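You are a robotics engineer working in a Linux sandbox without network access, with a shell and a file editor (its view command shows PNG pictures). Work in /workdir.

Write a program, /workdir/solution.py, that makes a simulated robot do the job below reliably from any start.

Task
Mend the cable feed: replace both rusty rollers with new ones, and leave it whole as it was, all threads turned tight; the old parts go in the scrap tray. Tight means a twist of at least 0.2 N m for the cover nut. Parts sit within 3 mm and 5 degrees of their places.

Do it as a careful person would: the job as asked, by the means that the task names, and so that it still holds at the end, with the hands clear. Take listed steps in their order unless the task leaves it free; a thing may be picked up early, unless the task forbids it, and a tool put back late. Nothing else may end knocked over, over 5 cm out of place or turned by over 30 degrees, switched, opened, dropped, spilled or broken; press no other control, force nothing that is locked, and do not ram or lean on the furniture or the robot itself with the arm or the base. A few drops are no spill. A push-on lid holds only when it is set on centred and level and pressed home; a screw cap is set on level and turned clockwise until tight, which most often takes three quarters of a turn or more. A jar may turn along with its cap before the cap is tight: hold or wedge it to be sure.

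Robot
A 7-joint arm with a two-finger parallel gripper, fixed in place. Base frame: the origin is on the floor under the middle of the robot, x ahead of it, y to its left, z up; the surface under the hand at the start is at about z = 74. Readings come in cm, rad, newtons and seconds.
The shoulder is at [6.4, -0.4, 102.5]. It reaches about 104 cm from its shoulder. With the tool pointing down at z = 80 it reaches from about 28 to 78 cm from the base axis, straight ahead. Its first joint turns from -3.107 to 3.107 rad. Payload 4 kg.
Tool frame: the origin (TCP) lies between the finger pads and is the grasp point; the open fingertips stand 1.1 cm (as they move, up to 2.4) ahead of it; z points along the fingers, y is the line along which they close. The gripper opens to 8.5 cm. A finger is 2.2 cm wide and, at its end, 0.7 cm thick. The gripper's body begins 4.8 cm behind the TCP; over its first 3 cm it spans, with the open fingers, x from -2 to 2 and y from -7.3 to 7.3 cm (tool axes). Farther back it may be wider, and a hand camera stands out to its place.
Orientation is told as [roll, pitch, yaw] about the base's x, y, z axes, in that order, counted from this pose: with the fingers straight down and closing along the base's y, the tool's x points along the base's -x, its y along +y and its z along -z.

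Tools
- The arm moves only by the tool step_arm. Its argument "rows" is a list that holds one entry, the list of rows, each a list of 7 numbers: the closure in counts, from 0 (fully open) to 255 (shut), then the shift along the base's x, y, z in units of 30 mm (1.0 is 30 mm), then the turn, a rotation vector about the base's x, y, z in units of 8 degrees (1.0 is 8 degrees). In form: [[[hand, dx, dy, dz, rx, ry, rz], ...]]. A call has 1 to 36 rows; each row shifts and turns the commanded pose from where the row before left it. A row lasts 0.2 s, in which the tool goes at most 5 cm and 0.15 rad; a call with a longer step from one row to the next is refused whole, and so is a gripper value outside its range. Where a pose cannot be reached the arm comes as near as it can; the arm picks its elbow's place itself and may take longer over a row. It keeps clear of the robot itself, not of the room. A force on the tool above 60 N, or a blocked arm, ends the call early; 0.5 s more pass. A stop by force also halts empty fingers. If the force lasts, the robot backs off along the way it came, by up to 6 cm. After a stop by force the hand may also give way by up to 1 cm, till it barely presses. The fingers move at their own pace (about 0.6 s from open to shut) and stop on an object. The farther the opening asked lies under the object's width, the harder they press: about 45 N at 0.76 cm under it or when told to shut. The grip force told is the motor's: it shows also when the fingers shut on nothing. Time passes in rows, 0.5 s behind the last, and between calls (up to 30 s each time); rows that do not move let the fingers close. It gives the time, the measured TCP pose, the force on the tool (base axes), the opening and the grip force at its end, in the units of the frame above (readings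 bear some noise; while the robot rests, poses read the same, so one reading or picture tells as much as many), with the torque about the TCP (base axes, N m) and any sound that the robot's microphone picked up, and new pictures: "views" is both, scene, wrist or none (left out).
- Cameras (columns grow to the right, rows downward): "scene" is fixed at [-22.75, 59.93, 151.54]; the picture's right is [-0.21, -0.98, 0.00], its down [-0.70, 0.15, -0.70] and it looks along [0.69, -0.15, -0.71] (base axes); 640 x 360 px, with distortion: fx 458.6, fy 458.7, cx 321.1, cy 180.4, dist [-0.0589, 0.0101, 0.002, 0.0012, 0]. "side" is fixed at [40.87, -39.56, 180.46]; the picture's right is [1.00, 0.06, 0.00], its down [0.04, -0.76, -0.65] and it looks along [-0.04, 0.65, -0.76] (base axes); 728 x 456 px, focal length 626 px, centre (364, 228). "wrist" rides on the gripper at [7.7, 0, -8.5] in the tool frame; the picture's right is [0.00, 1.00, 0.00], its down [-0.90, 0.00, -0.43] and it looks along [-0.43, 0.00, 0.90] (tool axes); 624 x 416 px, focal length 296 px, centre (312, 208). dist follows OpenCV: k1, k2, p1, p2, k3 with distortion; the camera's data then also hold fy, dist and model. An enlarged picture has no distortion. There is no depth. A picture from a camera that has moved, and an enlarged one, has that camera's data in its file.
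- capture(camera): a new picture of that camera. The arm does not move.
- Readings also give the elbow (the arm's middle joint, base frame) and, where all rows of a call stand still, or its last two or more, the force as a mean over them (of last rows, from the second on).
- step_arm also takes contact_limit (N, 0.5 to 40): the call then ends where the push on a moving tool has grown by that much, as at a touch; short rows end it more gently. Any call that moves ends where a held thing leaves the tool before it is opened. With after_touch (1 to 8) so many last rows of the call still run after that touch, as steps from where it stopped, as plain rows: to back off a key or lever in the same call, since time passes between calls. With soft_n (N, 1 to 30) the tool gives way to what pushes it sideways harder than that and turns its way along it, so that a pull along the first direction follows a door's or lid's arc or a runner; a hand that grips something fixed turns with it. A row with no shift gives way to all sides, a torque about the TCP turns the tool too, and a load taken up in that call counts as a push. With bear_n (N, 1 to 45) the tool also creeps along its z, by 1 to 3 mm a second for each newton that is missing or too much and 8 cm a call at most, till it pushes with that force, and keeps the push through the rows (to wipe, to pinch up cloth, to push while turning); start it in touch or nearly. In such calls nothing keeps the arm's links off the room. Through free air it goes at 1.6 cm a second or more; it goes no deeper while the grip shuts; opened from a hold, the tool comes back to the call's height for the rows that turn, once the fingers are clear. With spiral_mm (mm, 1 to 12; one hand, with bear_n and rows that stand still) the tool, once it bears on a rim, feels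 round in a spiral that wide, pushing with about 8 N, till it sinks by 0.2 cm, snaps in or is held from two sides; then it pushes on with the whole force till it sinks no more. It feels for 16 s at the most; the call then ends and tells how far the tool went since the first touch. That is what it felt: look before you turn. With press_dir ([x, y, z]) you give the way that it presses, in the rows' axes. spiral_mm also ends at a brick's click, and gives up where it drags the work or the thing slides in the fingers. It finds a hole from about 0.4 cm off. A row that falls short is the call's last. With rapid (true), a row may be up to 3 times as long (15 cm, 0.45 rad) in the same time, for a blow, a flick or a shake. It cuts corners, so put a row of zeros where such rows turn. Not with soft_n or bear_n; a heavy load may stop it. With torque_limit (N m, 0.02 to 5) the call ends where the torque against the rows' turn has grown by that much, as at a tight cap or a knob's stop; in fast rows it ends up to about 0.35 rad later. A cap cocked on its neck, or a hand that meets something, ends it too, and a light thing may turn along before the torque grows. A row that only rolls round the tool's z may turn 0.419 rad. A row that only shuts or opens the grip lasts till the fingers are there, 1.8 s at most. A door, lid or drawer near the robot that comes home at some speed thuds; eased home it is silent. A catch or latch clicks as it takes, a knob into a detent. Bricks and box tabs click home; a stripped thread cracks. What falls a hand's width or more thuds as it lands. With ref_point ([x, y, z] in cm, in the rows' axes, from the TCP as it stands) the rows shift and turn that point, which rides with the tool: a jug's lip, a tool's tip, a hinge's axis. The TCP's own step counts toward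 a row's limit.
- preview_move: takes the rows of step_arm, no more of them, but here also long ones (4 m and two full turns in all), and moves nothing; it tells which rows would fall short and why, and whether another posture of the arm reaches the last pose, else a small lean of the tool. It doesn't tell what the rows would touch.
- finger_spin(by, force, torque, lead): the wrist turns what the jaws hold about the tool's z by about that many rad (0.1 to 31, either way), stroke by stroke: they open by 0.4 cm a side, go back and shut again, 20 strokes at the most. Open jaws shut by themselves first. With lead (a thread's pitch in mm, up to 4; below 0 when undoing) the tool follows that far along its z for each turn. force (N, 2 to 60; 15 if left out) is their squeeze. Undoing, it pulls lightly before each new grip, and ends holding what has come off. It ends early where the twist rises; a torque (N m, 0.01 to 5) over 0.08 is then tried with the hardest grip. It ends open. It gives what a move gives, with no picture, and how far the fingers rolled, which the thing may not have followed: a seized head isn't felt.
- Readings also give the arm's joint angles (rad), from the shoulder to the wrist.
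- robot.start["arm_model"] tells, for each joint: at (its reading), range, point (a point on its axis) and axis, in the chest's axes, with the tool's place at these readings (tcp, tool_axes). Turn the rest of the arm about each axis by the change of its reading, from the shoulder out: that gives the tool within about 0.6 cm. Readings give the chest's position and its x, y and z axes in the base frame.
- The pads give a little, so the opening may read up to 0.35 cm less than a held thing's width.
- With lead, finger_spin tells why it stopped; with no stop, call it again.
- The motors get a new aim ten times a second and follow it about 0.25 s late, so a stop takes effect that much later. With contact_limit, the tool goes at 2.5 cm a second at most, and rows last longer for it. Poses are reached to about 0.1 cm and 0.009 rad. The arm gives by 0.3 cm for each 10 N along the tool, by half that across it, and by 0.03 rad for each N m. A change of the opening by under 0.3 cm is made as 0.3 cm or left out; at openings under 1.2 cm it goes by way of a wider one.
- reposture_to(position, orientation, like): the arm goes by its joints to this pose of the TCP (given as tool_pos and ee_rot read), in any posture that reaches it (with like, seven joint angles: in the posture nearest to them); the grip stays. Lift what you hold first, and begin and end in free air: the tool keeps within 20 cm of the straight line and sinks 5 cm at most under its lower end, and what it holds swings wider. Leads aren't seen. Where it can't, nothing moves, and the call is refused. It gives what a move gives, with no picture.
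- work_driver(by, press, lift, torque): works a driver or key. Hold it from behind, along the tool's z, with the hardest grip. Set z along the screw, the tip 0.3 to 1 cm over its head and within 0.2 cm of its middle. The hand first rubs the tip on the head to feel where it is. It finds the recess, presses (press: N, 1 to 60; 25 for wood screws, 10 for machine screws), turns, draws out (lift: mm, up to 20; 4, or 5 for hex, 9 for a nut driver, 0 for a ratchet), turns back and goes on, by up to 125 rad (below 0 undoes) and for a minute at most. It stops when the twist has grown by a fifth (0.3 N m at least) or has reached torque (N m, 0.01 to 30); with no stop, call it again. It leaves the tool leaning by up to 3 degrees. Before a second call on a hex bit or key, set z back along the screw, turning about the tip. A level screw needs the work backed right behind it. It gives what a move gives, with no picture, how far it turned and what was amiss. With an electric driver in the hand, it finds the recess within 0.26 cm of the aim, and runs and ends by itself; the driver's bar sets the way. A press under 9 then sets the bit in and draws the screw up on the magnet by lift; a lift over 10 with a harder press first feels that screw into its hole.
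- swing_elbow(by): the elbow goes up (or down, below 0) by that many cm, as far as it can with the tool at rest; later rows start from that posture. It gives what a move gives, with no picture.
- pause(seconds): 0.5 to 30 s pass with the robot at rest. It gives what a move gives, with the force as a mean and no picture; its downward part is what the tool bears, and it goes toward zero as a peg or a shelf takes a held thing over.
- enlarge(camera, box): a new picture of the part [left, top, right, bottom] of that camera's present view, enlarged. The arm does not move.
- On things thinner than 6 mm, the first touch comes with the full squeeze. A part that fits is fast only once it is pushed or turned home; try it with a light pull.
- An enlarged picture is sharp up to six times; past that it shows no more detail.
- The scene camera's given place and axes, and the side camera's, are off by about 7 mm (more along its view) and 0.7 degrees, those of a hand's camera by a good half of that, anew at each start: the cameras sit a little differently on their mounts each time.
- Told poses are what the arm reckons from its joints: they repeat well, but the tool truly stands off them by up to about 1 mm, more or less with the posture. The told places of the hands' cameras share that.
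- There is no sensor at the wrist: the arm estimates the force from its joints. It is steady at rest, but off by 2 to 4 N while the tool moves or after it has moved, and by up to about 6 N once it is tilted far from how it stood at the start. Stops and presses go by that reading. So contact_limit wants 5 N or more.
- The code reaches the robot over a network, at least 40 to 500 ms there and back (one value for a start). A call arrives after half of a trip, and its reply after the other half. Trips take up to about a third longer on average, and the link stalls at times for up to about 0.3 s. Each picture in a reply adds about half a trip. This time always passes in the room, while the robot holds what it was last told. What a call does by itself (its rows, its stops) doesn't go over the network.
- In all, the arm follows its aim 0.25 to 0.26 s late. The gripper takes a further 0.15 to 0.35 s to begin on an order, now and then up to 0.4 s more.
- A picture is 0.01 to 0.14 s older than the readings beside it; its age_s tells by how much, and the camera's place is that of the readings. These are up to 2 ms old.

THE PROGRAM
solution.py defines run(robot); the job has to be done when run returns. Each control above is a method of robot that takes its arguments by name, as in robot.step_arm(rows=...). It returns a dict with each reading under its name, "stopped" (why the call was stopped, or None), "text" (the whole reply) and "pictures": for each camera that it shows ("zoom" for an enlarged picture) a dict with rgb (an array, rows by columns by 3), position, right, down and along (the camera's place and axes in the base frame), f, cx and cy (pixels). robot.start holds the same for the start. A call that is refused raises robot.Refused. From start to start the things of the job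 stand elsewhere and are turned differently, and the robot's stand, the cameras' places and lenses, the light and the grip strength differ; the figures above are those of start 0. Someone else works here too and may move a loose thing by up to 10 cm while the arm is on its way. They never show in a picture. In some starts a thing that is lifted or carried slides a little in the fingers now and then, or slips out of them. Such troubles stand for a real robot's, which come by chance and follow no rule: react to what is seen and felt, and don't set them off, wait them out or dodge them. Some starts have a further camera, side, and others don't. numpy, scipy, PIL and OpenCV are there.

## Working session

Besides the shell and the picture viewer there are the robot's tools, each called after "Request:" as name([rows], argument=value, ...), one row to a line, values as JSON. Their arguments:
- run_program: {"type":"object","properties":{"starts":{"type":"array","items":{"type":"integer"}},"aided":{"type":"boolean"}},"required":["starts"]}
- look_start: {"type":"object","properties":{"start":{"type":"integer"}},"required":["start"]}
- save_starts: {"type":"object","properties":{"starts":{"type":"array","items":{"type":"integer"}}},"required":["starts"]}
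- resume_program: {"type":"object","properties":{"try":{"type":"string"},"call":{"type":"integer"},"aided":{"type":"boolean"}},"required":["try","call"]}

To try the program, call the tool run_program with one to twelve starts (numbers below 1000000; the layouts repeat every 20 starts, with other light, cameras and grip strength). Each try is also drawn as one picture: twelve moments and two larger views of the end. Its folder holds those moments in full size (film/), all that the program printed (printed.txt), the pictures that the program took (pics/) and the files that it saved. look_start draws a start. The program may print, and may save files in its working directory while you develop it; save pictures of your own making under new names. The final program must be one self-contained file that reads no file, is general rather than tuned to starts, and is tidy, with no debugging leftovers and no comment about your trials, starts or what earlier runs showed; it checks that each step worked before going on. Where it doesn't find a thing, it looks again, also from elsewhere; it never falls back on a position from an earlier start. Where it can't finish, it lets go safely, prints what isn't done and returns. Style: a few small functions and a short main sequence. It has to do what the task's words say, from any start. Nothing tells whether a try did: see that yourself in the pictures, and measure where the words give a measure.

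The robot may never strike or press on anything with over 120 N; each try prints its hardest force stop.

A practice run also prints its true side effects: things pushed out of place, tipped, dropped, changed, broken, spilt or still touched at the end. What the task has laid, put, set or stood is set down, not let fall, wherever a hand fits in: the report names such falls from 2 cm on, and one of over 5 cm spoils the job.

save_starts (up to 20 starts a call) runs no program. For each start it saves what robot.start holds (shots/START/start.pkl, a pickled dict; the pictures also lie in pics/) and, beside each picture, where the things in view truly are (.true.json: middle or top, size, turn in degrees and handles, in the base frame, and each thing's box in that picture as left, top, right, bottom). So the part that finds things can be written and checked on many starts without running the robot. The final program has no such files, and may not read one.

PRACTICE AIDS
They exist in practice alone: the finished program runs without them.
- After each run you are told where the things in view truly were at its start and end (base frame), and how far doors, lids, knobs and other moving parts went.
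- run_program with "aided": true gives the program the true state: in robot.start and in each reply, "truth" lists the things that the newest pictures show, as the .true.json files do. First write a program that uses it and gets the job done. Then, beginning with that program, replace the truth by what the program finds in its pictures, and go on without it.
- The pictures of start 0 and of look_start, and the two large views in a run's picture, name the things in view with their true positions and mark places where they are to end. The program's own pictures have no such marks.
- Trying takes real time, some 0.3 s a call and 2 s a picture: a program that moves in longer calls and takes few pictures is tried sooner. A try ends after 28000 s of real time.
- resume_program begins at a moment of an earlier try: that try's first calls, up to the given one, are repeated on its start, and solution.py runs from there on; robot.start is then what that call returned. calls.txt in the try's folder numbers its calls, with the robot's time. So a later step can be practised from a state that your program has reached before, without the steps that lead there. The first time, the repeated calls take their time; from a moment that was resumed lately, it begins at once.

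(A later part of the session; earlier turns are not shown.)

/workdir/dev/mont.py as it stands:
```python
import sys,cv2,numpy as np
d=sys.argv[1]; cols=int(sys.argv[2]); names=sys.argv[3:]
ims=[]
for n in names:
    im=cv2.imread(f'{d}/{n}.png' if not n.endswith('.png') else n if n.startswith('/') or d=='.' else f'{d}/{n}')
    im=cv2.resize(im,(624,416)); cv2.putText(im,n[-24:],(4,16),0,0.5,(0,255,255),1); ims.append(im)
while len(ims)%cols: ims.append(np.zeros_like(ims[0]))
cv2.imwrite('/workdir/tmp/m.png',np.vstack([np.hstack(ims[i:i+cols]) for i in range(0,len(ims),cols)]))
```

```bash
cd /workdir; grep -v "hand" runs/007_start8/printed.txt | cut -c1-150 | head -44
```

```text
0 start t 0.0 [48.03, -7.28, 101.99] [0.0, -0.002, 0.0] F [0.0, 0.0, 0.0] M 0.0 w 8.52 0.1 j 1.477 -2.314 []
1 home t 7.8 [42.07, 27.99, 108.0] [0.0, 0.0, -2.356] F [0.4, 0.2, -0.3] M -0.11 w 8.52 0.1 j 0.005 0.129 []
3 move t 11.2 [42.05, 27.96, 108.01] [0.002, -0.002, -0.784] F [0.4, 1.3, -1.1] M -0.14 w 8.52 0.0 j -0.311 1.604 []
5 move t 16.9 [42.1, 27.98, 108.04] [-0.005, 0.0, 2.353] F [0.0, 0.5, 1.1] M -0.03 w 8.52 0.1 j 0.243 -1.37 []
8 move t 20.9 [45.61, 31.49, 87.99] [0.002, -0.002, 2.355] F [-0.2, 1.1, -0.3] M -0.09 w 0.0 29.8 j 0.237 -1.316 []
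   want [45.6 31.5 88. ]
11 move t 24.5 [45.57, 31.52, 88.05] [-0.002, 0.0, -2.358] F [-0.3, 0.0, -0.1] M -0.18 w 0.0 29.7 j -0.178 0.01 []
   want [45.6 31.5 88. ]
14 move t 28.1 [45.59, 31.51, 88.0] [0.002, 0.005, -0.787] F [0.5, 1.2, 0.6] M -0.18 w 0.0 30.9 j -0.59 1.337 []
   want [45.6 31.5 88. ]
17 move t 30.9 [45.59, 31.54, 88.03] [0.002, -0.002, 0.262] F [0.2, 0.2, -0.7] M -0.17 w 0.0 29.7 j -0.85 2.224 []
   want [45.6 31.5 88. ]
20 move t 35.9 [45.59, 31.52, 95.01] [-0.005, 0.0, -2.358] F [-0.3, 0.2, -0.2] M -0.13 w 0.0 30.2 j -0.225 0.012 []
   want [45.6 31.5 95. ]
23 move t 37.8 [41.85, 35.14, 87.03] [-0.003, 0.0, -2.356] F [0.6, 0.1, 0.0] M -0.24 w 0.0 30.4 j -0.213 -0.113 []
   want [41.92 35.18 87.  ]
26 move t 39.7 [49.29, 27.82, 87.04] [-0.002, 0.0, -2.358] F [1.0, 0.7, -0.7] M -0.15 w 0.0 30.0 j -0.209 0.089 []
   want [49.28 27.82 87.  ]
30 move t 46.0 [49.31, 27.81, 87.06] [-0.002, -0.002, 1.265] F [0.7, 0.6, 0.1] M 0.01 w 3.41 0.1 j 0.492 -2.149 []
31 move t 47.4 [49.25, 27.83, 82.75] [-0.002, -0.001, 1.269] F [-0.3, -0.1, 0.4] M -0.03 w 3.41 0.1 j 0.464 -2.119 []
   want [49.28 27.82 82.8 ]
33 roll t 53.2 [49.3, 27.81, 82.96] [-0.002, 0.0, -0.122] F [0.1, -0.1, -2.7] M -0.11 w 2.47 53.3 j -1.122 1.717 []
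35 roll t 59.1 [49.27, 27.9, 82.97] [0.002, -0.002, 1.269] F [1.0, -0.5, -0.1] M -0.09 w 3.31 0.0 j 1.126 -1.719 []
37 roll t 64.7 [49.29, 27.78, 83.02] [0.0, -0.007, -0.12] F [0.9, -0.5, -4.6] M -0.17 w 2.47 54.1 j -1.203 1.672 []
39 roll t 70.1 [49.23, 27.85, 83.11] [-0.001, 0.0, 1.269] F [0.9, 0.4, -0.6] M -0.19 w 3.31 0.1 j 1.049 -1.763 []
41 roll t 75.8 [49.33, 27.79, 83.14] [0.002, -0.003, -0.126] F [-0.2, -2.0, -4.9] M -0.02 w 2.47 53.4 j -1.042 1.756 []
43 roll t 82.0 [49.32, 27.88, 83.28] [-0.005, -0.002, 1.265] F [0.0, 1.0, -0.4] M -0.03 w 3.31 0.0 j 1.243 -1.67 []
45 roll t 87.7 [49.32, 27.8, 83.34] [0.002, -0.002, -0.12] F [0.6, -0.6, -2.5] M -0.26 w 2.47 53.7 j -0.99 1.796 []
47 roll t 93.6 [49.32, 27.89, 83.35] [0.002, -0.002, 1.267] F [0.8, 0.0, -0.7] M -0.11 w 3.31 0.0 j 1.183 -1.696 []
49 roll t 99.5 [49.33, 27.79, 83.41] [-0.002, -0.007, -0.124] F [1.3, -1.3, -4.1] M -0.13 w 2.45 53.3 j -1.206 1.674 []
51 roll t 105.6 [49.25, 27.83, 83.54] [-0.003, 0.002, 1.267] F [0.0, 0.4, 0.0] M -0.08 w 3.31 0.0 j 1.021 -1.791 []
53 roll t 111.3 [49.27, 27.78, 83.58] [0.0, -0.005, -0.124] F [0.1, 0.7, -1.8] M -0.06 w 2.47 54.2 j -1.157 1.702 []
55 roll t 116.9 [49.24, 27.85, 83.63] [0.0, 0.0, 1.269] F [-0.3, 0.7, -1.1] M -0.15 w 3.36 0.0 j 1.237 -1.674 []
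57 roll t 122.5 [49.28, 27.79, 83.68] [0.0, -0.001, -0.122] F [-1.0, -2.2, -3.6] M -0.21 w 2.45 53.4 j -1.213 1.679 []
59 roll t 129.0 [49.27, 27.91, 83.81] [0.0, -0.005, 1.264] F [0.6, 0.9, -1.0] M -0.1 w 3.31 0.0 j 1.239 -1.677 []
61 roll t 134.8 [49.29, 27.83, 83.91] [-0.002, 0.004, -0.12] F [-1.4, 0.4, -0.8] M -0.07 w 2.47 53.9 j -1.213 1.691 []
62 move t 136.4 [49.3, 27.83, 85.87] [-0.002, 0.002, -0.124] F [1.1, 0.7, 0.0] M -0.22 w 2.47 53.6 j -1.227 1.707 []
    [([41.9, 35.2, 80.9], -45.0, 0), ([49.3, 27.8, 83.6], 37.0, 0)]
64 move t 140.4 [49.25, 27.85, 87.5] [-0.002, -0.002, -2.351] F [0.3, 1.2, 0.3] M -0.02 w 2.47 53.9 j -0.785 -0.25 []
66 move t 141.8 [42.74, 20.18, 87.49] [-0.002, 0.002, -2.35] F [0.8, 1.0, -0.4] M -0.1 w 2.47 53.9 j -0.827 -0.239 []
67 move t 143.2 [42.72, 20.22, 77.63] [-0.002, -0.002, -2.349] F [1.2, 1.5, -0.1] M 0.01 w 2.47 53.8 j -0.672 -0.394 []
68 move t 145.0 [42.78, 20.23, 77.01] [-0.002, -0.002, -2.347] F [0.0, 0.7, 0.8] M -0.09 w 2.47 54.0 j -0.661 -0.405 ['stopped in row 6: the force on 
70 move t 147.7 [42.73, 20.17, 87.01] [0.002, 0.003, -2.356] F [1.3, 0.9, -0.5] M -0.1 w 3.41 0.1 j -0.815 -0.253 []
71 move t 151.9 [41.84, 35.11, 87.0] [0.0, 0.002, 1.465] F [0.1, 0.4, -0.3] M -0.12 w 3.41 0.2 j -0.138 -2.536 []
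```

```bash
cd /workdir; sed -n 20,36p runs/007_start8/printed.txt | cut -c1-130; python3 dev/mont.py runs/007_start8 3 o1 o2 o3 kz1 c_heldz n0_heldz c_down open openz
```

```text
29 hand 153 t 41.4 [49.27, 27.83, 87.04] [0.0, 0.0, -2.358] F [0.9, 0.7, -0.7] M -0.15 w 3.41 0.1 j -0.209 0.087 ['mean force: [0.
30 move t 46.0 [49.31, 27.81, 87.06] [-0.002, -0.002, 1.265] F [0.7, 0.6, 0.1] M 0.01 w 3.41 0.1 j 0.492 -2.149 []
31 move t 47.4 [49.25, 27.83, 82.75] [-0.002, -0.001, 1.269] F [-0.3, -0.1, 0.4] M -0.03 w 3.41 0.1 j 0.464 -2.119 []
   want [49.28 27.82 82.8 ]
32 hand 255 t 48.6 [49.28, 27.84, 82.91] [-0.002, -0.001, 1.269] F [0.7, 0.3, -0.1] M -0.03 w 2.47 54.1 j 0.464 -2.119 ['mean forc
33 roll t 53.2 [49.3, 27.81, 82.96] [-0.002, 0.0, -0.122] F [0.1, -0.1, -2.7] M -0.11 w 2.47 53.3 j -1.122 1.717 []
34 hand 156 t 54.5 [49.27, 27.85, 82.98] [0.0, 0.0, -0.122] F [0.5, 0.3, -0.9] M -0.14 w 3.31 0.1 j -1.122 1.717 ['mean force: [0.
35 roll t 59.1 [49.27, 27.9, 82.97] [0.002, -0.002, 1.269] F [1.0, -0.5, -0.1] M -0.09 w 3.31 0.0 j 1.126 -1.719 []
36 hand 255 t 60.3 [49.28, 27.87, 82.99] [0.002, -0.002, 1.269] F [1.6, -0.4, -0.1] M -0.05 w 2.47 53.8 j 1.126 -1.719 ['mean forc
37 roll t 64.7 [49.29, 27.78, 83.02] [0.0, -0.007, -0.12] F [0.9, -0.5, -4.6] M -0.17 w 2.47 54.1 j -1.203 1.672 []
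38 hand 156 t 65.7 [49.3, 27.87, 83.15] [0.002, 0.002, -0.122] F [-0.5, -0.3, -0.5] M -0.15 w 3.31 0.0 j -1.204 1.681 ['mean force
39 roll t 70.1 [49.23, 27.85, 83.11] [-0.001, 0.0, 1.269] F [0.9, 0.4, -0.6] M -0.19 w 3.31 0.1 j 1.049 -1.763 []
40 hand 255 t 71.3 [49.28, 27.88, 83.1] [-0.001, 0.0, 1.272] F [-0.6, 1.2, 0.3] M -0.18 w 2.47 53.8 j 1.045 -1.763 ['mean force: [
41 roll t 75.8 [49.33, 27.79, 83.14] [0.002, -0.003, -0.126] F [-0.2, -2.0, -4.9] M -0.02 w 2.47 53.4 j -1.042 1.756 []
42 hand 156 t 77.6 [49.35, 27.8, 83.16] [0.003, -0.004, -0.12] F [0.3, 0.6, -1.7] M -0.05 w 3.31 0.0 j -1.044 1.761 ['mean force: 
43 roll t 82.0 [49.32, 27.88, 83.28] [-0.005, -0.002, 1.265] F [0.0, 1.0, -0.4] M -0.03 w 3.31 0.0 j 1.243 -1.67 []
44 hand 255 t 83.2 [49.3, 27.87, 83.25] [0.002, -0.002, 1.267] F [0.8, 1.9, -0.1] M -0.1 w 2.47 53.8 j 1.236 -1.67 ['mean force: [
```

View /workdir/tmp/m.png

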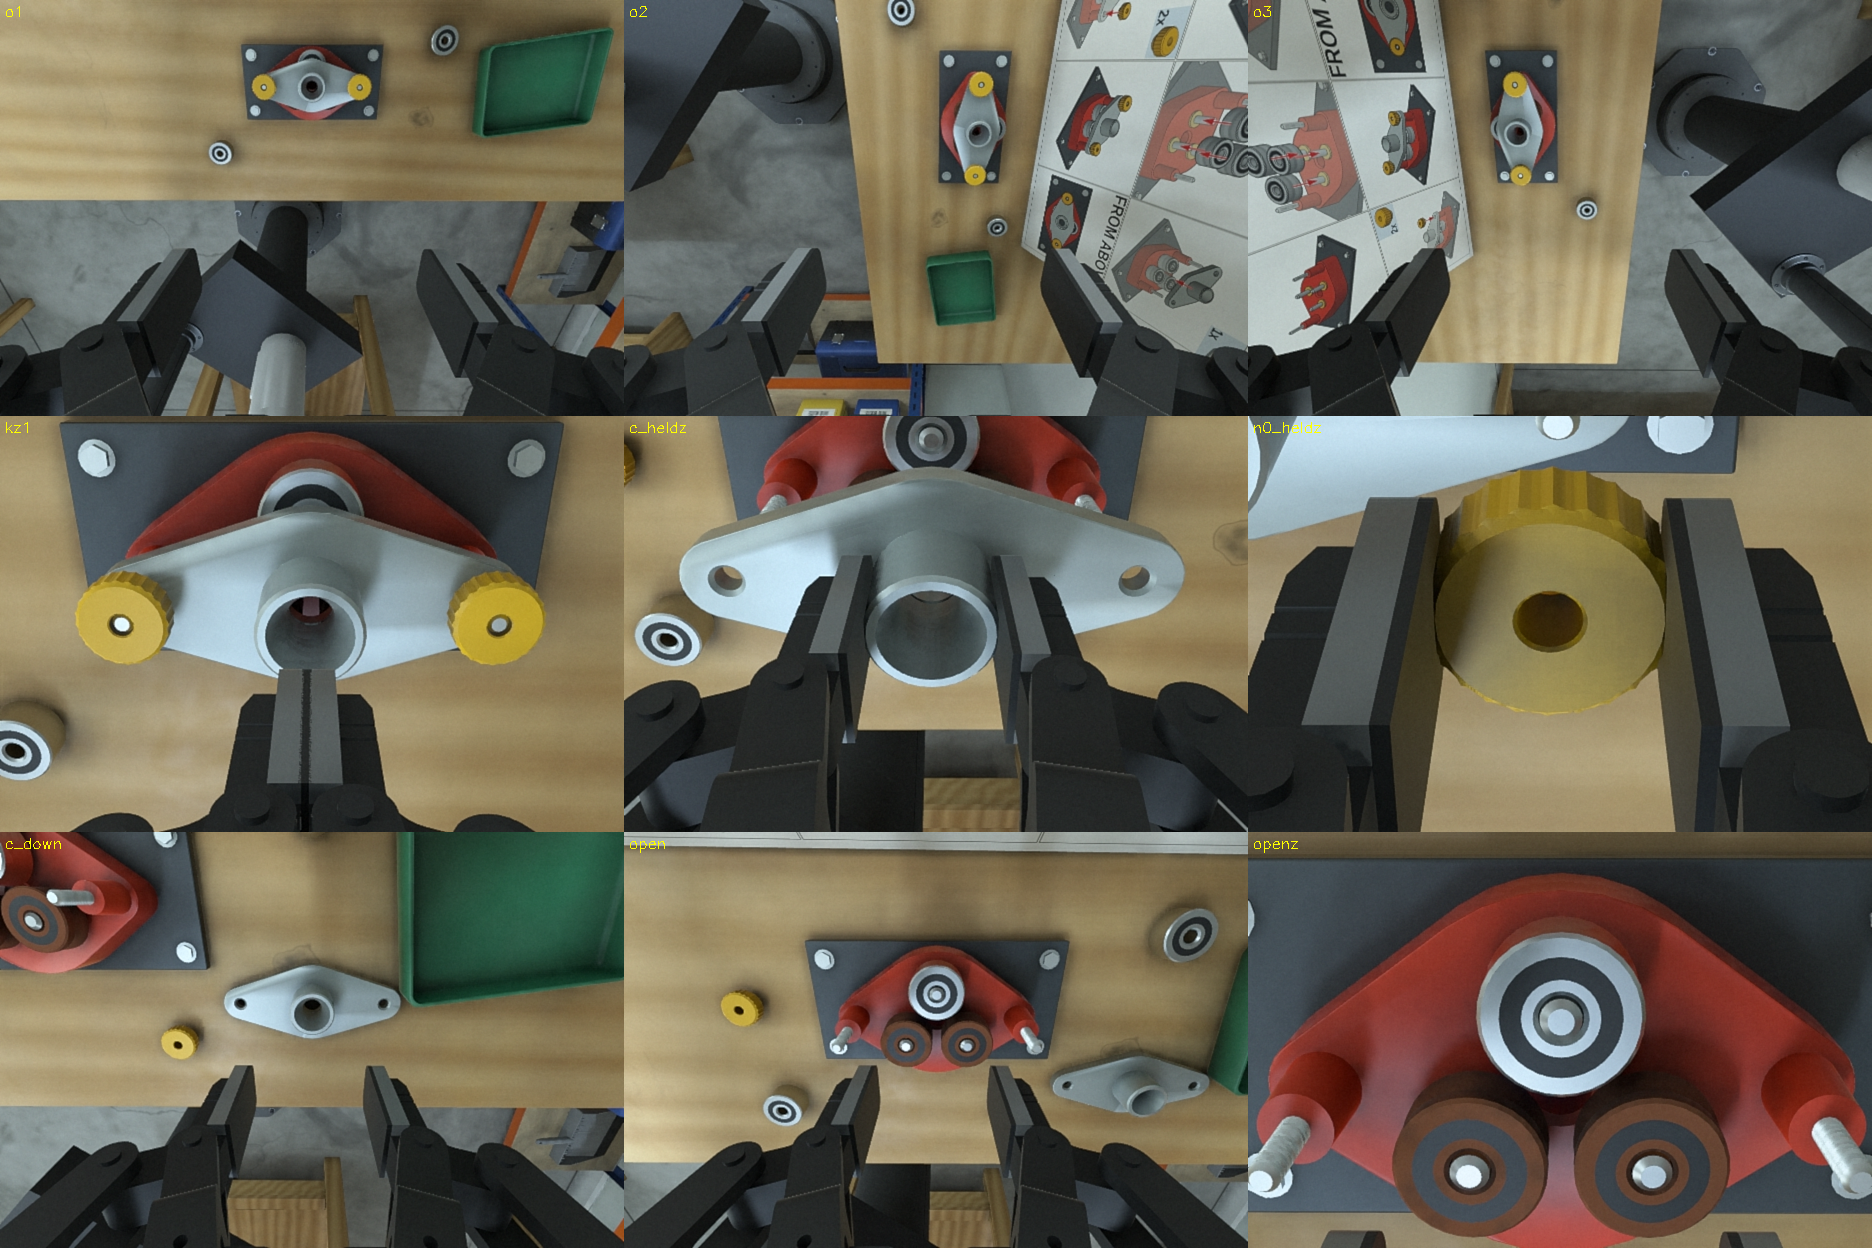

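```bash
cd /workdir; python3 -c "
import pickle,cv2,numpy as np
ims=[]
for i in range(10):
    s=pickle.load(open(f'shots/{i}/start.pkl','rb'))
    im=s['pictures']['wrist']['rgb'][:,:,::-1].copy()
    a=np.hstack([im[235:345,140:230],im[235:345,400:490]])
    a=cv2.resize(a,None,fx=2,fy=2,interpolation=cv2.INTER_CUBIC)
    cv2.putText(a,str(i),(5,20),0,0.7,(0,0,255),2)
    cv2.line(a,(0,40),(360,40),(0,255,0),1);cv2.line(a,(120,0),(120,220),(0,255,0),1);cv2.line(a,(228,0),(228,220),(0,255,0),1)
    ims.append(a)
cv2.imwrite('tmp/m.png',np.vstack([np.hstack(ims[r*5:r*5+5]) for r in range(2)]))
"
```

```text
(no output)
```

View /workdir/tmp/m.png

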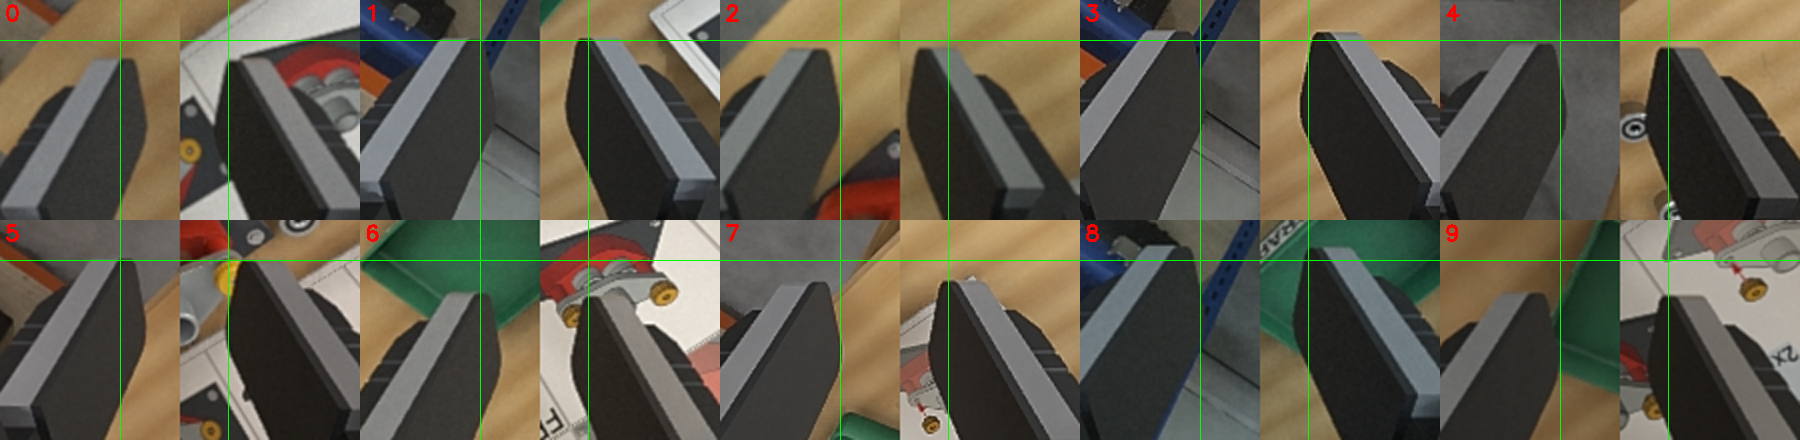

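```bash
cd /workdir; cat > dev/vis.py <<'EOF'
import numpy as np, cv2, pickle
from scipy.spatial.transform import Rotation as Rot
from scipy.optimize import least_squares
from scipy.ndimage import map_coordinates, gaussian_filter1d
class View:
    def __init__(s,pic,mount=np.zeros(6)):
        s.pic=pic; s.rgb=pic['rgb'].astype(np.float32)
        C=np.array([pic['right'],pic['down'],pic['along']]).T
        s.pos=pic['position']+C@mount[:3]; s.C=C@Rot.from_rotvec(mount[3:]).as_matrix()
        s.f=pic['f']; s.c=np.array([pic['cx'],pic['cy']])-0.5
    def project(s,P):
        q=(np.asarray(P,float)-s.pos)@s.C
        return q[...,:2]/q[...,2:]*s.f+s.c
    def on_plane(s,px,z):
        px=np.asarray(px,float); d=np.concatenate([(px-s.c)/s.f,np.ones(px.shape[:-1]+(1,))],-1)@s.C.T
        return s.pos+d*((z-s.pos[2])/d[...,2:])
    def sample(s,P):
        px=s.project(P).astype(np.float32)
        return cv2.remap(s.rgb,px[...,0],px[...,1],cv2.INTER_LINEAR,borderValue=(np.nan,)*3)
    def top(s,c,half,res,yaw=-45):
        g=np.arange(-half,half+res/2,res); X,Y=np.meshgrid(g,-g); a=np.radians(yaw)
        return s.sample(np.stack([c[0]+X*np.cos(a)-Y*np.sin(a),c[1]+X*np.sin(a)+Y*np.cos(a),np.full_like(X,c[2])],-1))
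def fit_circle(view,c,r,w,span=0.15,n=72,it=3):
    c=np.array(c,float); a=np.arange(n)*2*np.pi/n; D=np.stack([np.cos(a),np.sin(a),0*a],-1)
    for k in range(it):
        t=np.linspace(r-span,r+span,61)
        S=view.sample(c+D[:,None]*t[None,:,None])
        G=gaussian_filter1d(S,2.0,axis=1,order=1)
        G=np.nan_to_num(G@np.array(w) if w is not None else np.linalg.norm(G,axis=2))
        i=np.argmax(G[:,3:-3],1)+3; j=np.arange(n)
        y0,y1,y2=G[j,i-1],G[j,i],G[j,i+1]
        rr=t[i]+(t[1]-t[0])*np.clip(0.5*(y0-y2)/np.minimum(y0-2*y1+y2,-1e-6),-1,1)
        P=D[:,:2]*rr[:,None]
        s=least_squares(lambda p:np.linalg.norm(P-p[:2],axis=1)-p[2],[0,0,r],loss='cauchy',f_scale=0.01)
        c[:2]+=s.x[:2]; r=s.x[2]; span*=0.7
    return c,r,np.mean(abs(s.fun)<0.02)
def load(d,n): return pickle.load(open(f'/workdir/runs/{d}/{n}.pkl','rb'))
EOF
cat > dev/ba1.py <<'EOF'
from vis import *
d='007_start8'
obs=[]; ims=[]
N0=np.array([[41.92,35.18,81.65],[49.28,27.82,81.65]])
for i in range(7):
    for nm in ('kz%d'%i,'k%d'%i):
        v=View(load(d,nm))
        for j in range(2):
            px=v.project(N0[j])
            if not(30<px[0]<594 and 30<px[1]<386): continue
            im=v.top(N0[j],2,0.02); y=np.nan_to_num((im[...,0]+im[...,1])/2-im[...,2])>95
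            ys,xs=np.nonzero(cv2.morphologyEx(y.astype(np.uint8),cv2.MORPH_CLOSE,np.ones((3,3))))
            g=np.nan_to_num(im.mean(2)); 
            m=(np.nan_to_num(im[...,2]/im[...,0])>0.8)&(np.hypot(*np.meshgrid(np.arange(201)-xs.mean(),np.arange(201)-ys.mean()))<35)
            if m.sum()<20: continue
            ys,xs=np.nonzero(m); off=np.array([xs.mean()-100,100-ys.mean()])*0.02
            c=N0[j]+[(off[0]+off[1])/2**.5,(-off[0]+off[1])/2**.5,0]
            c,r,q=fit_circle(v,c,0.36,[1,1,-1.5],0.12)
            if nm[1]=='z': ims.append(np.nan_to_num(v.top(c,1.6,0.012))[...,::-1])
            print(nm,j,c.round(3),round(r,3),round(q,2))
            if q>0.6: obs.append((v.pic,j,v.project(c),r))
def res(p,pr=True):
    out=[]
    for pic,j,px,r in obs:
        out+=list((View(pic,p[:6]).on_plane(px,81.65)[:2]-p[6+2*j:8+2*j]))
    return np.array(out+list(p[:3]/0.4*0.02)+list(p[3:6]/0.007*0.02))
s=least_squares(res,np.r_[np.zeros(6),N0[:,:2].ravel()])
print(s.x.round(4),np.linalg.norm(s.x[6:8]-s.x[8:10])); print(s.fun[:-6].reshape(-1,2).round(3).tolist())
np.save('/workdir/tmp/mount8.npy',s.x)
cv2.imwrite('/workdir/tmp/m.png',np.vstack([np.hstack(ims[:5]),np.hstack(ims[5:10])]))
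EOF
cd dev; python3 ba1.py
```

```text
kz0 1 [49.621 27.424 81.65 ] 0.343 0.67
k0 1 [49.621 27.422 81.65 ] 0.337 0.76
kz1 0 [42.041 35.684 81.65 ] 0.333 0.89
kz1 1 [49.494 28.206 81.65 ] 0.344 0.94
k1 0 [42.051 35.682 81.65 ] 0.332 0.75
k1 1 [49.487 28.196 81.65 ] 0.326 0.92
kz2 0 [41.212 35.588 81.65 ] 0.341 0.65
k2 0 [41.201 35.587 81.65 ] 0.335 0.93
kz3 0 [41.159 35.004 81.65 ] 0.344 1.0
kz3 1 [48.596 27.537 81.65 ] 0.34 0.97
k3 0 [41.151 35.009 81.65 ] 0.337 0.88
k3 1 [48.591 27.539 81.65 ] 0.322 0.81
kz4 0 [42.1   35.725 81.65 ] 0.331 0.89
kz4 1 [49.508 28.274 81.65 ] 0.332 0.96
k4 0 [42.104 35.712 81.65 ] 0.338 0.75
k4 1 [49.507 28.265 81.65 ] 0.338 0.67
kz5 0 [42.077 35.661 81.65 ] 0.338 0.75
k5 0 [42.07  35.655 81.65 ] 0.323 0.88
k5 1 [49.534 28.142 81.65 ] 0.331 0.76
kz6 1 [49.453 28.287 81.65 ] 0.337 0.74
k6 0 [42.024 35.755 81.65 ] 0.328 0.78
k6 1 [49.439 28.29  81.65 ] 0.334 0.88
[ 1.04700e-01  4.85500e-01  4.48400e-01 -2.30000e-03 -1.20000e-03
 -3.10000e-03  4.17260e+01  3.51814e+01  4.91058e+01  2.78175e+01] 10.425340320970772
[[0.01, 0.009], [0.009, 0.008], [-0.003, -0.022], [0.004, -0.019], [0.005, -0.025], [-0.004, -0.031], [-0.008, 0.004], [-0.019, 0.003], [0.004, -0.003], [0.004, 0.004], [-0.005, 0.002], [-0.002, 0.008], [-0.001, 0.016], [-0.01, 0.011], [0.001, 0.005], [-0.013, 0.003], [0.009, 0.013], [0.002, 0.006], [0.002, -0.006], [0.007, 0.006], [0.014, 0.001], [-0.006, 0.008]]/workdir/dev/ba1.py:14: RuntimeWarning: divide by zero encountered in divide
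  m=(np.nan_to_num(im[...,2]/im[...,0])>0.8)&(np.hypot(*np.meshgrid(np.arange(201)-xs.mean(),np.arange(201)-ys.mean()))<35)
/workdir/dev/ba1.py:14: RuntimeWarning: Mean of empty slice.
  m=(np.nan_to_num(im[...,2]/im[...,0])>0.8)&(np.hypot(*np.meshgrid(np.arange(201)-xs.mean(),np.arange(201)-ys.mean()))<35)
numpy/_core/_methods.py:144: RuntimeWarning: invalid value encountered in scalar divide
  ret = ret.dtype.type(ret / rcount)
/workdir/dev/ba1.py:14: RuntimeWarning: invalid value encountered in divide
  m=(np.nan_to_num(im[...,2]/im[...,0])>0.8)&(np.hypot(*np.meshgrid(np.arange(201)-xs.mean(),np.arange(201)-ys.mean()))<35)
[ WARN:0@1.292] global loadsave.cpp:1063 imwrite_ Unsupported depth image for selected encoder is fallbacked to CV_8U.
```

View /workdir/tmp/m.png

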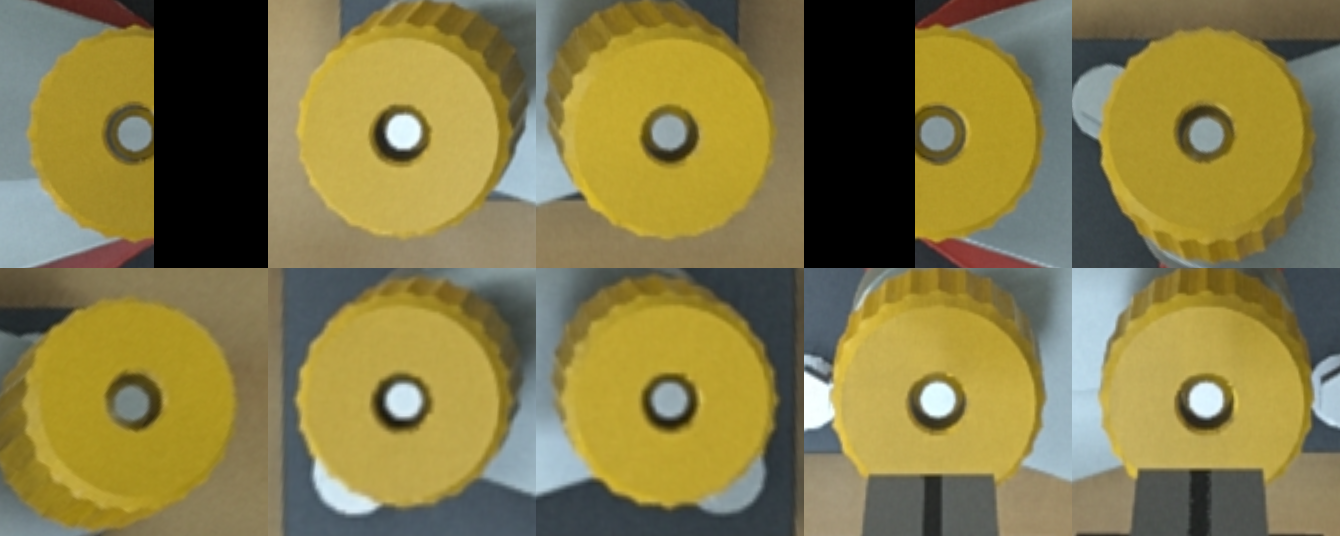

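```bash
cd /workdir/dev; cat > c1.py <<'EOF'
from vis import *
for d,names in (('007_start8',['o1','o2','o3','k0','k1','k2','k3','k4','k5','k6','c_down','open']),('006_start28',['o1','o2','k0','k1','k2','k3','open'])):
  for n in names:
    p=load(d,n); R=p['tool_R']; C=np.array([p['right'],p['down'],p['along']]).T
    a=np.arcsin(0.43); M=np.array([[0,1,0],[-np.cos(a),0,-np.sin(a)],[-np.sin(a),0,np.cos(a)]]).T
    Rc=C@M.T
    print(n,(R.T@(p['position']-p['tool_pos'])).round(2),(p['position']-p['tool_pos']-Rc@[7.66,0,-8.45]).round(2),Rot.from_matrix(Rc@R.T).as_rotvec().round(4),Rot.from_matrix(Rc@np.diag([-1.,1,-1])).as_euler('xyz').round(4))
EOF
python3 c1.py
```

```text
o1 [ 7.6  -0.1  -8.43] [-0.13  0.03 -0.01] [-0.0003  0.0015 -0.0001] [-9.0000e-04 -1.3000e-03 -2.3561e+00]
o2 [ 7.8  -0.1  -8.45] [-0.17  0.04 -0.01] [0.0001 0.0008 0.0018] [ 0.0016 -0.0013 -0.7822]
o3 [ 7.59  0.1  -8.45] [-0.14 -0.03  0.01] [-0.0001  0.0018  0.0015] [-3.7000e-03 -1.2000e-03  2.3544e+00]
k0 [ 7.54  0.1  -8.46] [-0.15  0.01  0.01] [ 0.0001 -0.0009  0.0001] [ 1.3000e-03 -1.4000e-03  2.3551e+00]
k1 [ 7.58 -0.12 -8.46] [-0.13  0.01  0.02] [-0.0011  0.0001  0.001 ] [-1.300e-03 -9.000e-04 -2.357e+00]
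k2 [ 7.82 -0.08 -8.43] [-0.17  0.05 -0.01] [-0.0015 -0.      0.0004] [ 0.001   0.0039 -0.7866]
k3 [ 7.82  0.07 -8.45] [-0.18  0.02 -0.01] [-0.0004  0.0008  0.0004] [ 0.0018 -0.0011  0.2624]
k4 [ 7.59 -0.15 -8.49] [-0.15  0.04  0.05] [-0.0008  0.      0.0014] [-4.4000e-03 -6.0000e-04 -2.3566e+00]
k5 [ 7.6  -0.13 -8.46] [-0.14  0.05  0.01] [0.0003 0.001  0.0004] [-3.9000e-03 -5.0000e-04 -2.3556e+00]
k6 [ 7.59 -0.16 -8.44] [-0.15  0.05 -0.01] [-0.0014 -0.0006  0.0009] [-6.0000e-04 -5.0000e-04 -2.3571e+00]
c_down [ 7.6  -0.1  -8.41] [-0.12  0.03 -0.03] [-0.0006  0.0015  0.0001] [-2.7000e-03 -5.0000e-04 -2.3579e+00]
open [ 7.65 -0.18 -8.44] [-0.14  0.11 -0.  ] [0.0008 0.0022 0.0023] [-2.1000e-03 -2.0000e-03 -2.3577e+00]
o1 [ 7.73  0.06 -8.46] [-0.02  0.1  -0.01] [ 0.0012  0.0016 -0.001 ] [ 0.0046 -0.007  -0.823 ]
o2 [ 7.58  0.08 -8.48] [0.   0.1  0.02] [-0.0012  0.0007 -0.0007] [ 0.0025 -0.0037  0.7423]
k0 [ 7.78  0.09 -8.49] [-0.01  0.15  0.04] [ 0.0005 -0.0014 -0.0012] [ 0.0034 -0.0056 -0.8322]
k1 [ 7.59  0.1  -8.45] [-0.   0.1 -0. ] [-0.0009 -0.0005 -0.0016] [ 0.008  -0.0048  0.7404]
k2 [ 7.56 -0.07 -8.47] [-0.01  0.12  0.01] [-0.0016 -0.0004 -0.0014] [ 0.0088 -0.0075  2.3096]
k3 [ 7.69 -0.13 -8.46] [0.   0.14 0.01] [-0.0012  0.0002 -0.002 ] [ 0.0081 -0.0074 -2.926 ]
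open [ 7.73 -0.13 -8.51] [-0.05  0.16  0.05] [ 0.0021  0.0002 -0.0001] [ 4.0000e-04 -3.6000e-03 -2.3561e+00]
```

```bash
cd /workdir; cat > dev/lib.py <<'EOF'
import numpy as np, cv2, pickle
from scipy.spatial.transform import Rotation as Rot
R0=np.diag([-1.,1,-1])
def down(yaw): return Rot.from_euler('z',yaw,degrees=True).as_matrix()@R0
def counts(w): return float(np.clip((8.5-w)/8.5*255,0,255))
def split(total,n,unit):
    return np.diff(np.round(np.outer(np.arange(n+1)/n,total)/unit),axis=0)*unit
class Arm:
    def __init__(s,robot,grip=0,yaw=None):
        s.robot=robot; s.grip=grip; s.n=0; s.yaw=np.degrees(robot.start['ee_rot'][2]) if yaw is None else yaw; s.upd(robot.start,'start')
    def upd(s,r,tag=''):
        s.r=r
        if 'tool_pos' in r:
            s.pos=np.array(r['tool_pos']); s.R=Rot.from_euler('xyz',r['ee_rot']).as_matrix()@R0
            y=np.degrees(r['ee_rot'][2]); s.yaw+=(y-s.yaw+180)%360-180
            extra=[l[:130] for l in r['text'].split('\n') if l.split(':')[0] not in ('time','tool_pos','ee_rot','force','moment','width','finger_force','joint angles','elbow','chest position','chest axes','mean force') and not l.startswith('joints allow')]
            extra=['touch' if 'changed by as much' in l else l for l in extra]
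            print(s.n,tag,'t',r['time'],r['tool_pos'],r['ee_rot'],'F',r['force'],'M',r['moment'][2],'w',r['width'],r['finger_force'],*extra)
        s.n+=1
        return r
    def home(s,pos,yaw):
        b=np.arctan2(pos[1],pos[0]-6); s.yaw=yaw
        s.upd(s.robot.reposture_to(position=list(map(float,pos)),orientation=[0,0,float(np.radians((yaw+180)%360-180))],like=[b,0.3,0,1.55,0,1.3,float(np.radians(yaw)-b+np.pi)]),'home')
    def run(s,rows,tag,**kw):
        for i in range(0,len(rows),36):
            part=rows[i:i+36]; y0=s.yaw
            r=s.robot.step_arm(rows=[part],**kw)
            s.yaw+=sum(w[6] for w in part)*8*(0.5 if r['stopped'] else 1)
            s.upd(r,tag)
            if 'out of reach' in r['text']: raise SystemError(r['text'])
            if r['stopped']: break
        return r
    def rel(s,d,rv=(0,0,0),n=1,tag='rel',rest=0,**kw):
        rows=np.c_[np.full(n,s.grip),split(d,n,0.01)/3,np.degrees(split(rv,n,0.001))/8].tolist()
        return s.run(rows+[[s.grip,0,0,0,0,0,0]]*rest,tag,**kw)
    def move(s,pos,yaw=None,step=4.0,tag='move',**kw):
        yaw=s.yaw if yaw is None else yaw
        d=np.array(pos,float)-s.pos; dy=np.radians(yaw-s.yaw)
        tilt=Rot.from_matrix(down(s.yaw)@s.R.T).as_rotvec()
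        n=int(max(1,np.ceil(np.linalg.norm(d)/step),np.ceil(abs(dy)/0.14)))
        rv=split([0,0,dy],n,0.001); rv[0,:2]=tilt[:2]
        rows=np.c_[np.full(n,s.grip),split(d,n,0.01)/3,np.degrees(rv)/8].tolist()
        return s.run(rows,tag,**kw)
    def fine(s,pos,yaw=None):
        s.move(pos,yaw)
        for i in range(3):
            d=np.array(pos)-s.pos
            if np.abs(d).max()<0.025: break
            s.rel(d,rest=1,tag='fine')
        print('   err',(s.pos-pos).round(2))
    def roll(s,dy,dz=0,rate=23,tag='roll',**kw):
        return s.rel([0,0,dz],[0,0,np.radians(dy)],int(np.ceil(abs(dy)/rate)),tag,**kw)
    def hand(s,c,n=1,**kw):
        s.grip=c
        return s.run([[c,0,0,0,0,0,0]]*n,'hand %.0f'%c,**kw)
    def shot(s,name,box=None,cam='wrist'):
        if box is None: r=s.run([[s.grip,0,0,0,0,0,0]]*2,'shot '+name,views='wrist')
        else: r=s.robot.enlarge(camera=cam,box=box); s.n+=1
        p=r['pictures'][cam if box is None else 'zoom']
        p['tool_pos']=s.pos; p['tool_R']=s.R; p['truth']=r.get('truth'); p['width']=s.r.get('width')
        pickle.dump(p,open(name+'.pkl','wb')); cv2.imwrite(name+'.png',p['rgb'][:,:,::-1])
        return p
def things(r,name): return [np.array(t['centre']) for t in r['truth'] if t['name']==name]
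def show(p,name): print('   ',[(t['centre'],t['yaw'],t['tilt']) for t in p['truth'] if t['name']==name])
EOF
cat > dev/e5.py <<'EOF'
def run(robot):
    a=Arm(robot,grip=117,yaw=-135)
    c=np.array([45.58,31.49]); u=np.array([1,-1])/2**.5; v=np.array([1,1])/2**.5
    P=lambda x,y,z: np.array([*(c+x*u+y*v),z])
    Z=[208,160,416,299]
    pins=[(-1.85,-1.07,-195),(1.85,-1.07,-75)]
    for k,(x,y,yaw) in enumerate(pins):
        a.hand(counts(3.9))
        a.fine(P(x,y,85),yaw); a.shot('r%d_over'%k); a.shot('r%d_overz'%k,Z)
        a.rel([0,0,-5],n=5,contact_limit=8); a.hand(255)
        a.rel([0,0,5],n=8); a.shot('r%d_held'%k); a.shot('r%d_heldz'%k,Z)
        a.move(P(x,y,86))
        t=np.array([65.7,11.2])+(k*2-1)*2.8*np.array([0.8,-0.6])
        a.move([*t,86],-127); a.shot('t%d'%k); a.move([*t,78]); a.rel([0,0,-2],n=10,contact_limit=6); a.hand(counts(4.2)); a.move([*t,87]); a.shot('t%d_after'%k)
    a.move(P(0,0,87),-135); a.shot('bare'); a.shot('barez',[208,100,416,239])
    for k,((x,y,yaw),q) in enumerate(zip(pins,[(30.2,34.2),(60.3,23.6)])):
        a.hand(counts(5)); a.move([*q,87],-135 if k==0 else -225+45)
        a.fine([*q,81]); a.shot('s%d'%k); a.move([*q,76.65],step=1,contact_limit=8); a.hand(255)
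        a.move([*q,86],step=2); a.move(P(x,y,86),yaw)
        a.fine(P(x,y,84.5)); a.shot('i%d'%k); a.shot('i%dz'%k,Z)
        for off in ([0.3,0.2,0.1,0] if k==0 else [0]):
            a.fine(P(x+off,y,82.3))
            r=a.rel([0,0,-2.8],n=14,contact_limit=6)
            if off: a.move(P(x+off,y,82.3),step=1)
        a.hand(counts(3.9)); a.rel([0,0,7],n=5); show(a.shot('i%d_after'%k),'feed roller')
    print('.'*1500)
EOF
cat dev/lib.py dev/e5.py > solution.py
```

```text
(no output)
```

Request:
resume_program(try="007_start8", call=128, aided=true)

```text
start 8: the program ran to its end; ended at 413 s after 107 calls; force stops 0; side effects: none; picture: runs/008_start8/film.png
truly, at the start (base frame, cm): feed roller middle [47.1, 33.0, 78.2], turned -45.0 degrees; feed roller middle [30.2, 34.2, 74.8], turned 176.0 degrees; feed roller middle [60.3, 23.6, 74.8], turned -12.0 degrees; feed cover middle [45.6, 31.5, 80.9], turned -45.0 degrees; cover nut middle [41.9, 35.2, 80.9], turned -45.0 degrees; cover nut middle [49.3, 27.8, 80.9], turned -45.0 degrees; rusty roller middle [43.5, 32.0, 78.2], turned -45.0 degrees; rusty roller middle [46.2, 29.4, 78.2], turned -45.0 degrees; scrap top [65.6, 11.2, 74.4], turned -37.0 degrees; scrap tray middle [65.6, 11.2, 75.4], turned -37.0 degrees
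truly, at the end (base frame, cm): feed roller middle [47.1, 33.0, 78.2], turned -45.0 degrees; feed roller middle [43.6, 32.0, 78.2], turned 116.0 degrees; feed roller middle [46.2, 29.4, 78.2], turned 94.0 degrees; feed cover middle [52.0, 15.2, 75.5], turned -45.0 degrees; cover nut middle [35.6, 41.3, 74.7], turned -105.0 degrees; cover nut middle [42.8, 20.2, 74.7], turned -91.0 degrees; rusty roller middle [63.6, 12.9, 75.2], turned 22.0 degrees; rusty roller middle [68.0, 9.5, 75.2], turned -97.0 degrees; scrap top [65.7, 11.2, 74.4], turned -37.0 degrees; leaflet middle [58.6, 45.7, 87.3], turned -46.0 degrees; scrap tray middle [65.7, 11.2, 75.4], turned -37.0 degrees
.002, 0.002, -1.302] F [0.6, 1.5, -2.3] M -0.25 w 3.12 54.3
100 move t 402.7 [46.08, 29.36, 82.33] [0.0, 0.0, -1.302] F [1.0, 0.7, -1.6] M -0.29 w 3.12 53.8
101 fine t 403.7 [46.15, 29.49, 82.28] [-0.003, 0.0, -1.304] F [1.5, 0.9, -1.7] M -0.26 w 3.12 53.2
102 fine t 404.7 [46.12, 29.39, 82.37] [-0.001, 0.0, -1.304] F [0.7, 1.0, -1.4] M -0.27 w 3.12 54.1
103 fine t 405.8 [46.1, 29.38, 82.2] [-0.003, 0.0, -1.304] F [-0.2, 2.1, -1.0] M -0.29 w 3.12 53.7
   err [-0.03 -0.05 -0.1 ]
104 rel t 409.2 [46.18, 29.42, 80.07] [-0.003, 0.0, -1.304] F [0.2, 1.0, -1.0] M -0.27 w 3.12 53.9 touch
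105 hand 138 t 410.4 [46.18, 29.41, 80.07] [-0.003, 0.0, -1.304] F [0.7, 0.9, -1.6] M -0.26 w 3.96 0.1
106 rel t 412.0 [46.13, 29.43, 87.07] [-0.001, 0.002, -1.304] F [0.1, 1.2, -0.8] M -0.01 w 3.96 0.2
107 shot i1_after t 413.0 [46.13, 29.43, 87.03] [-0.003, 0.0, -1.304] F [0.1, 1.2, -0.9] M -0.01 w 3.96 0.1
    [([47.1, 33.0, 78.2], -45.0, 0), ([43.6, 32.0, 78.2], 116.0, 0), ([46.2, 29.4, 78.2], 94.0, 0)]
............................................................................................................................................................................................................................................................................................................................................................................................................................................................................................................................................................................................................................................................................................................................................................................................................................................................................................................................................................................................................................................................................................................................................................................................................................................................................................................................................................................................................................................................................................................................................................
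```

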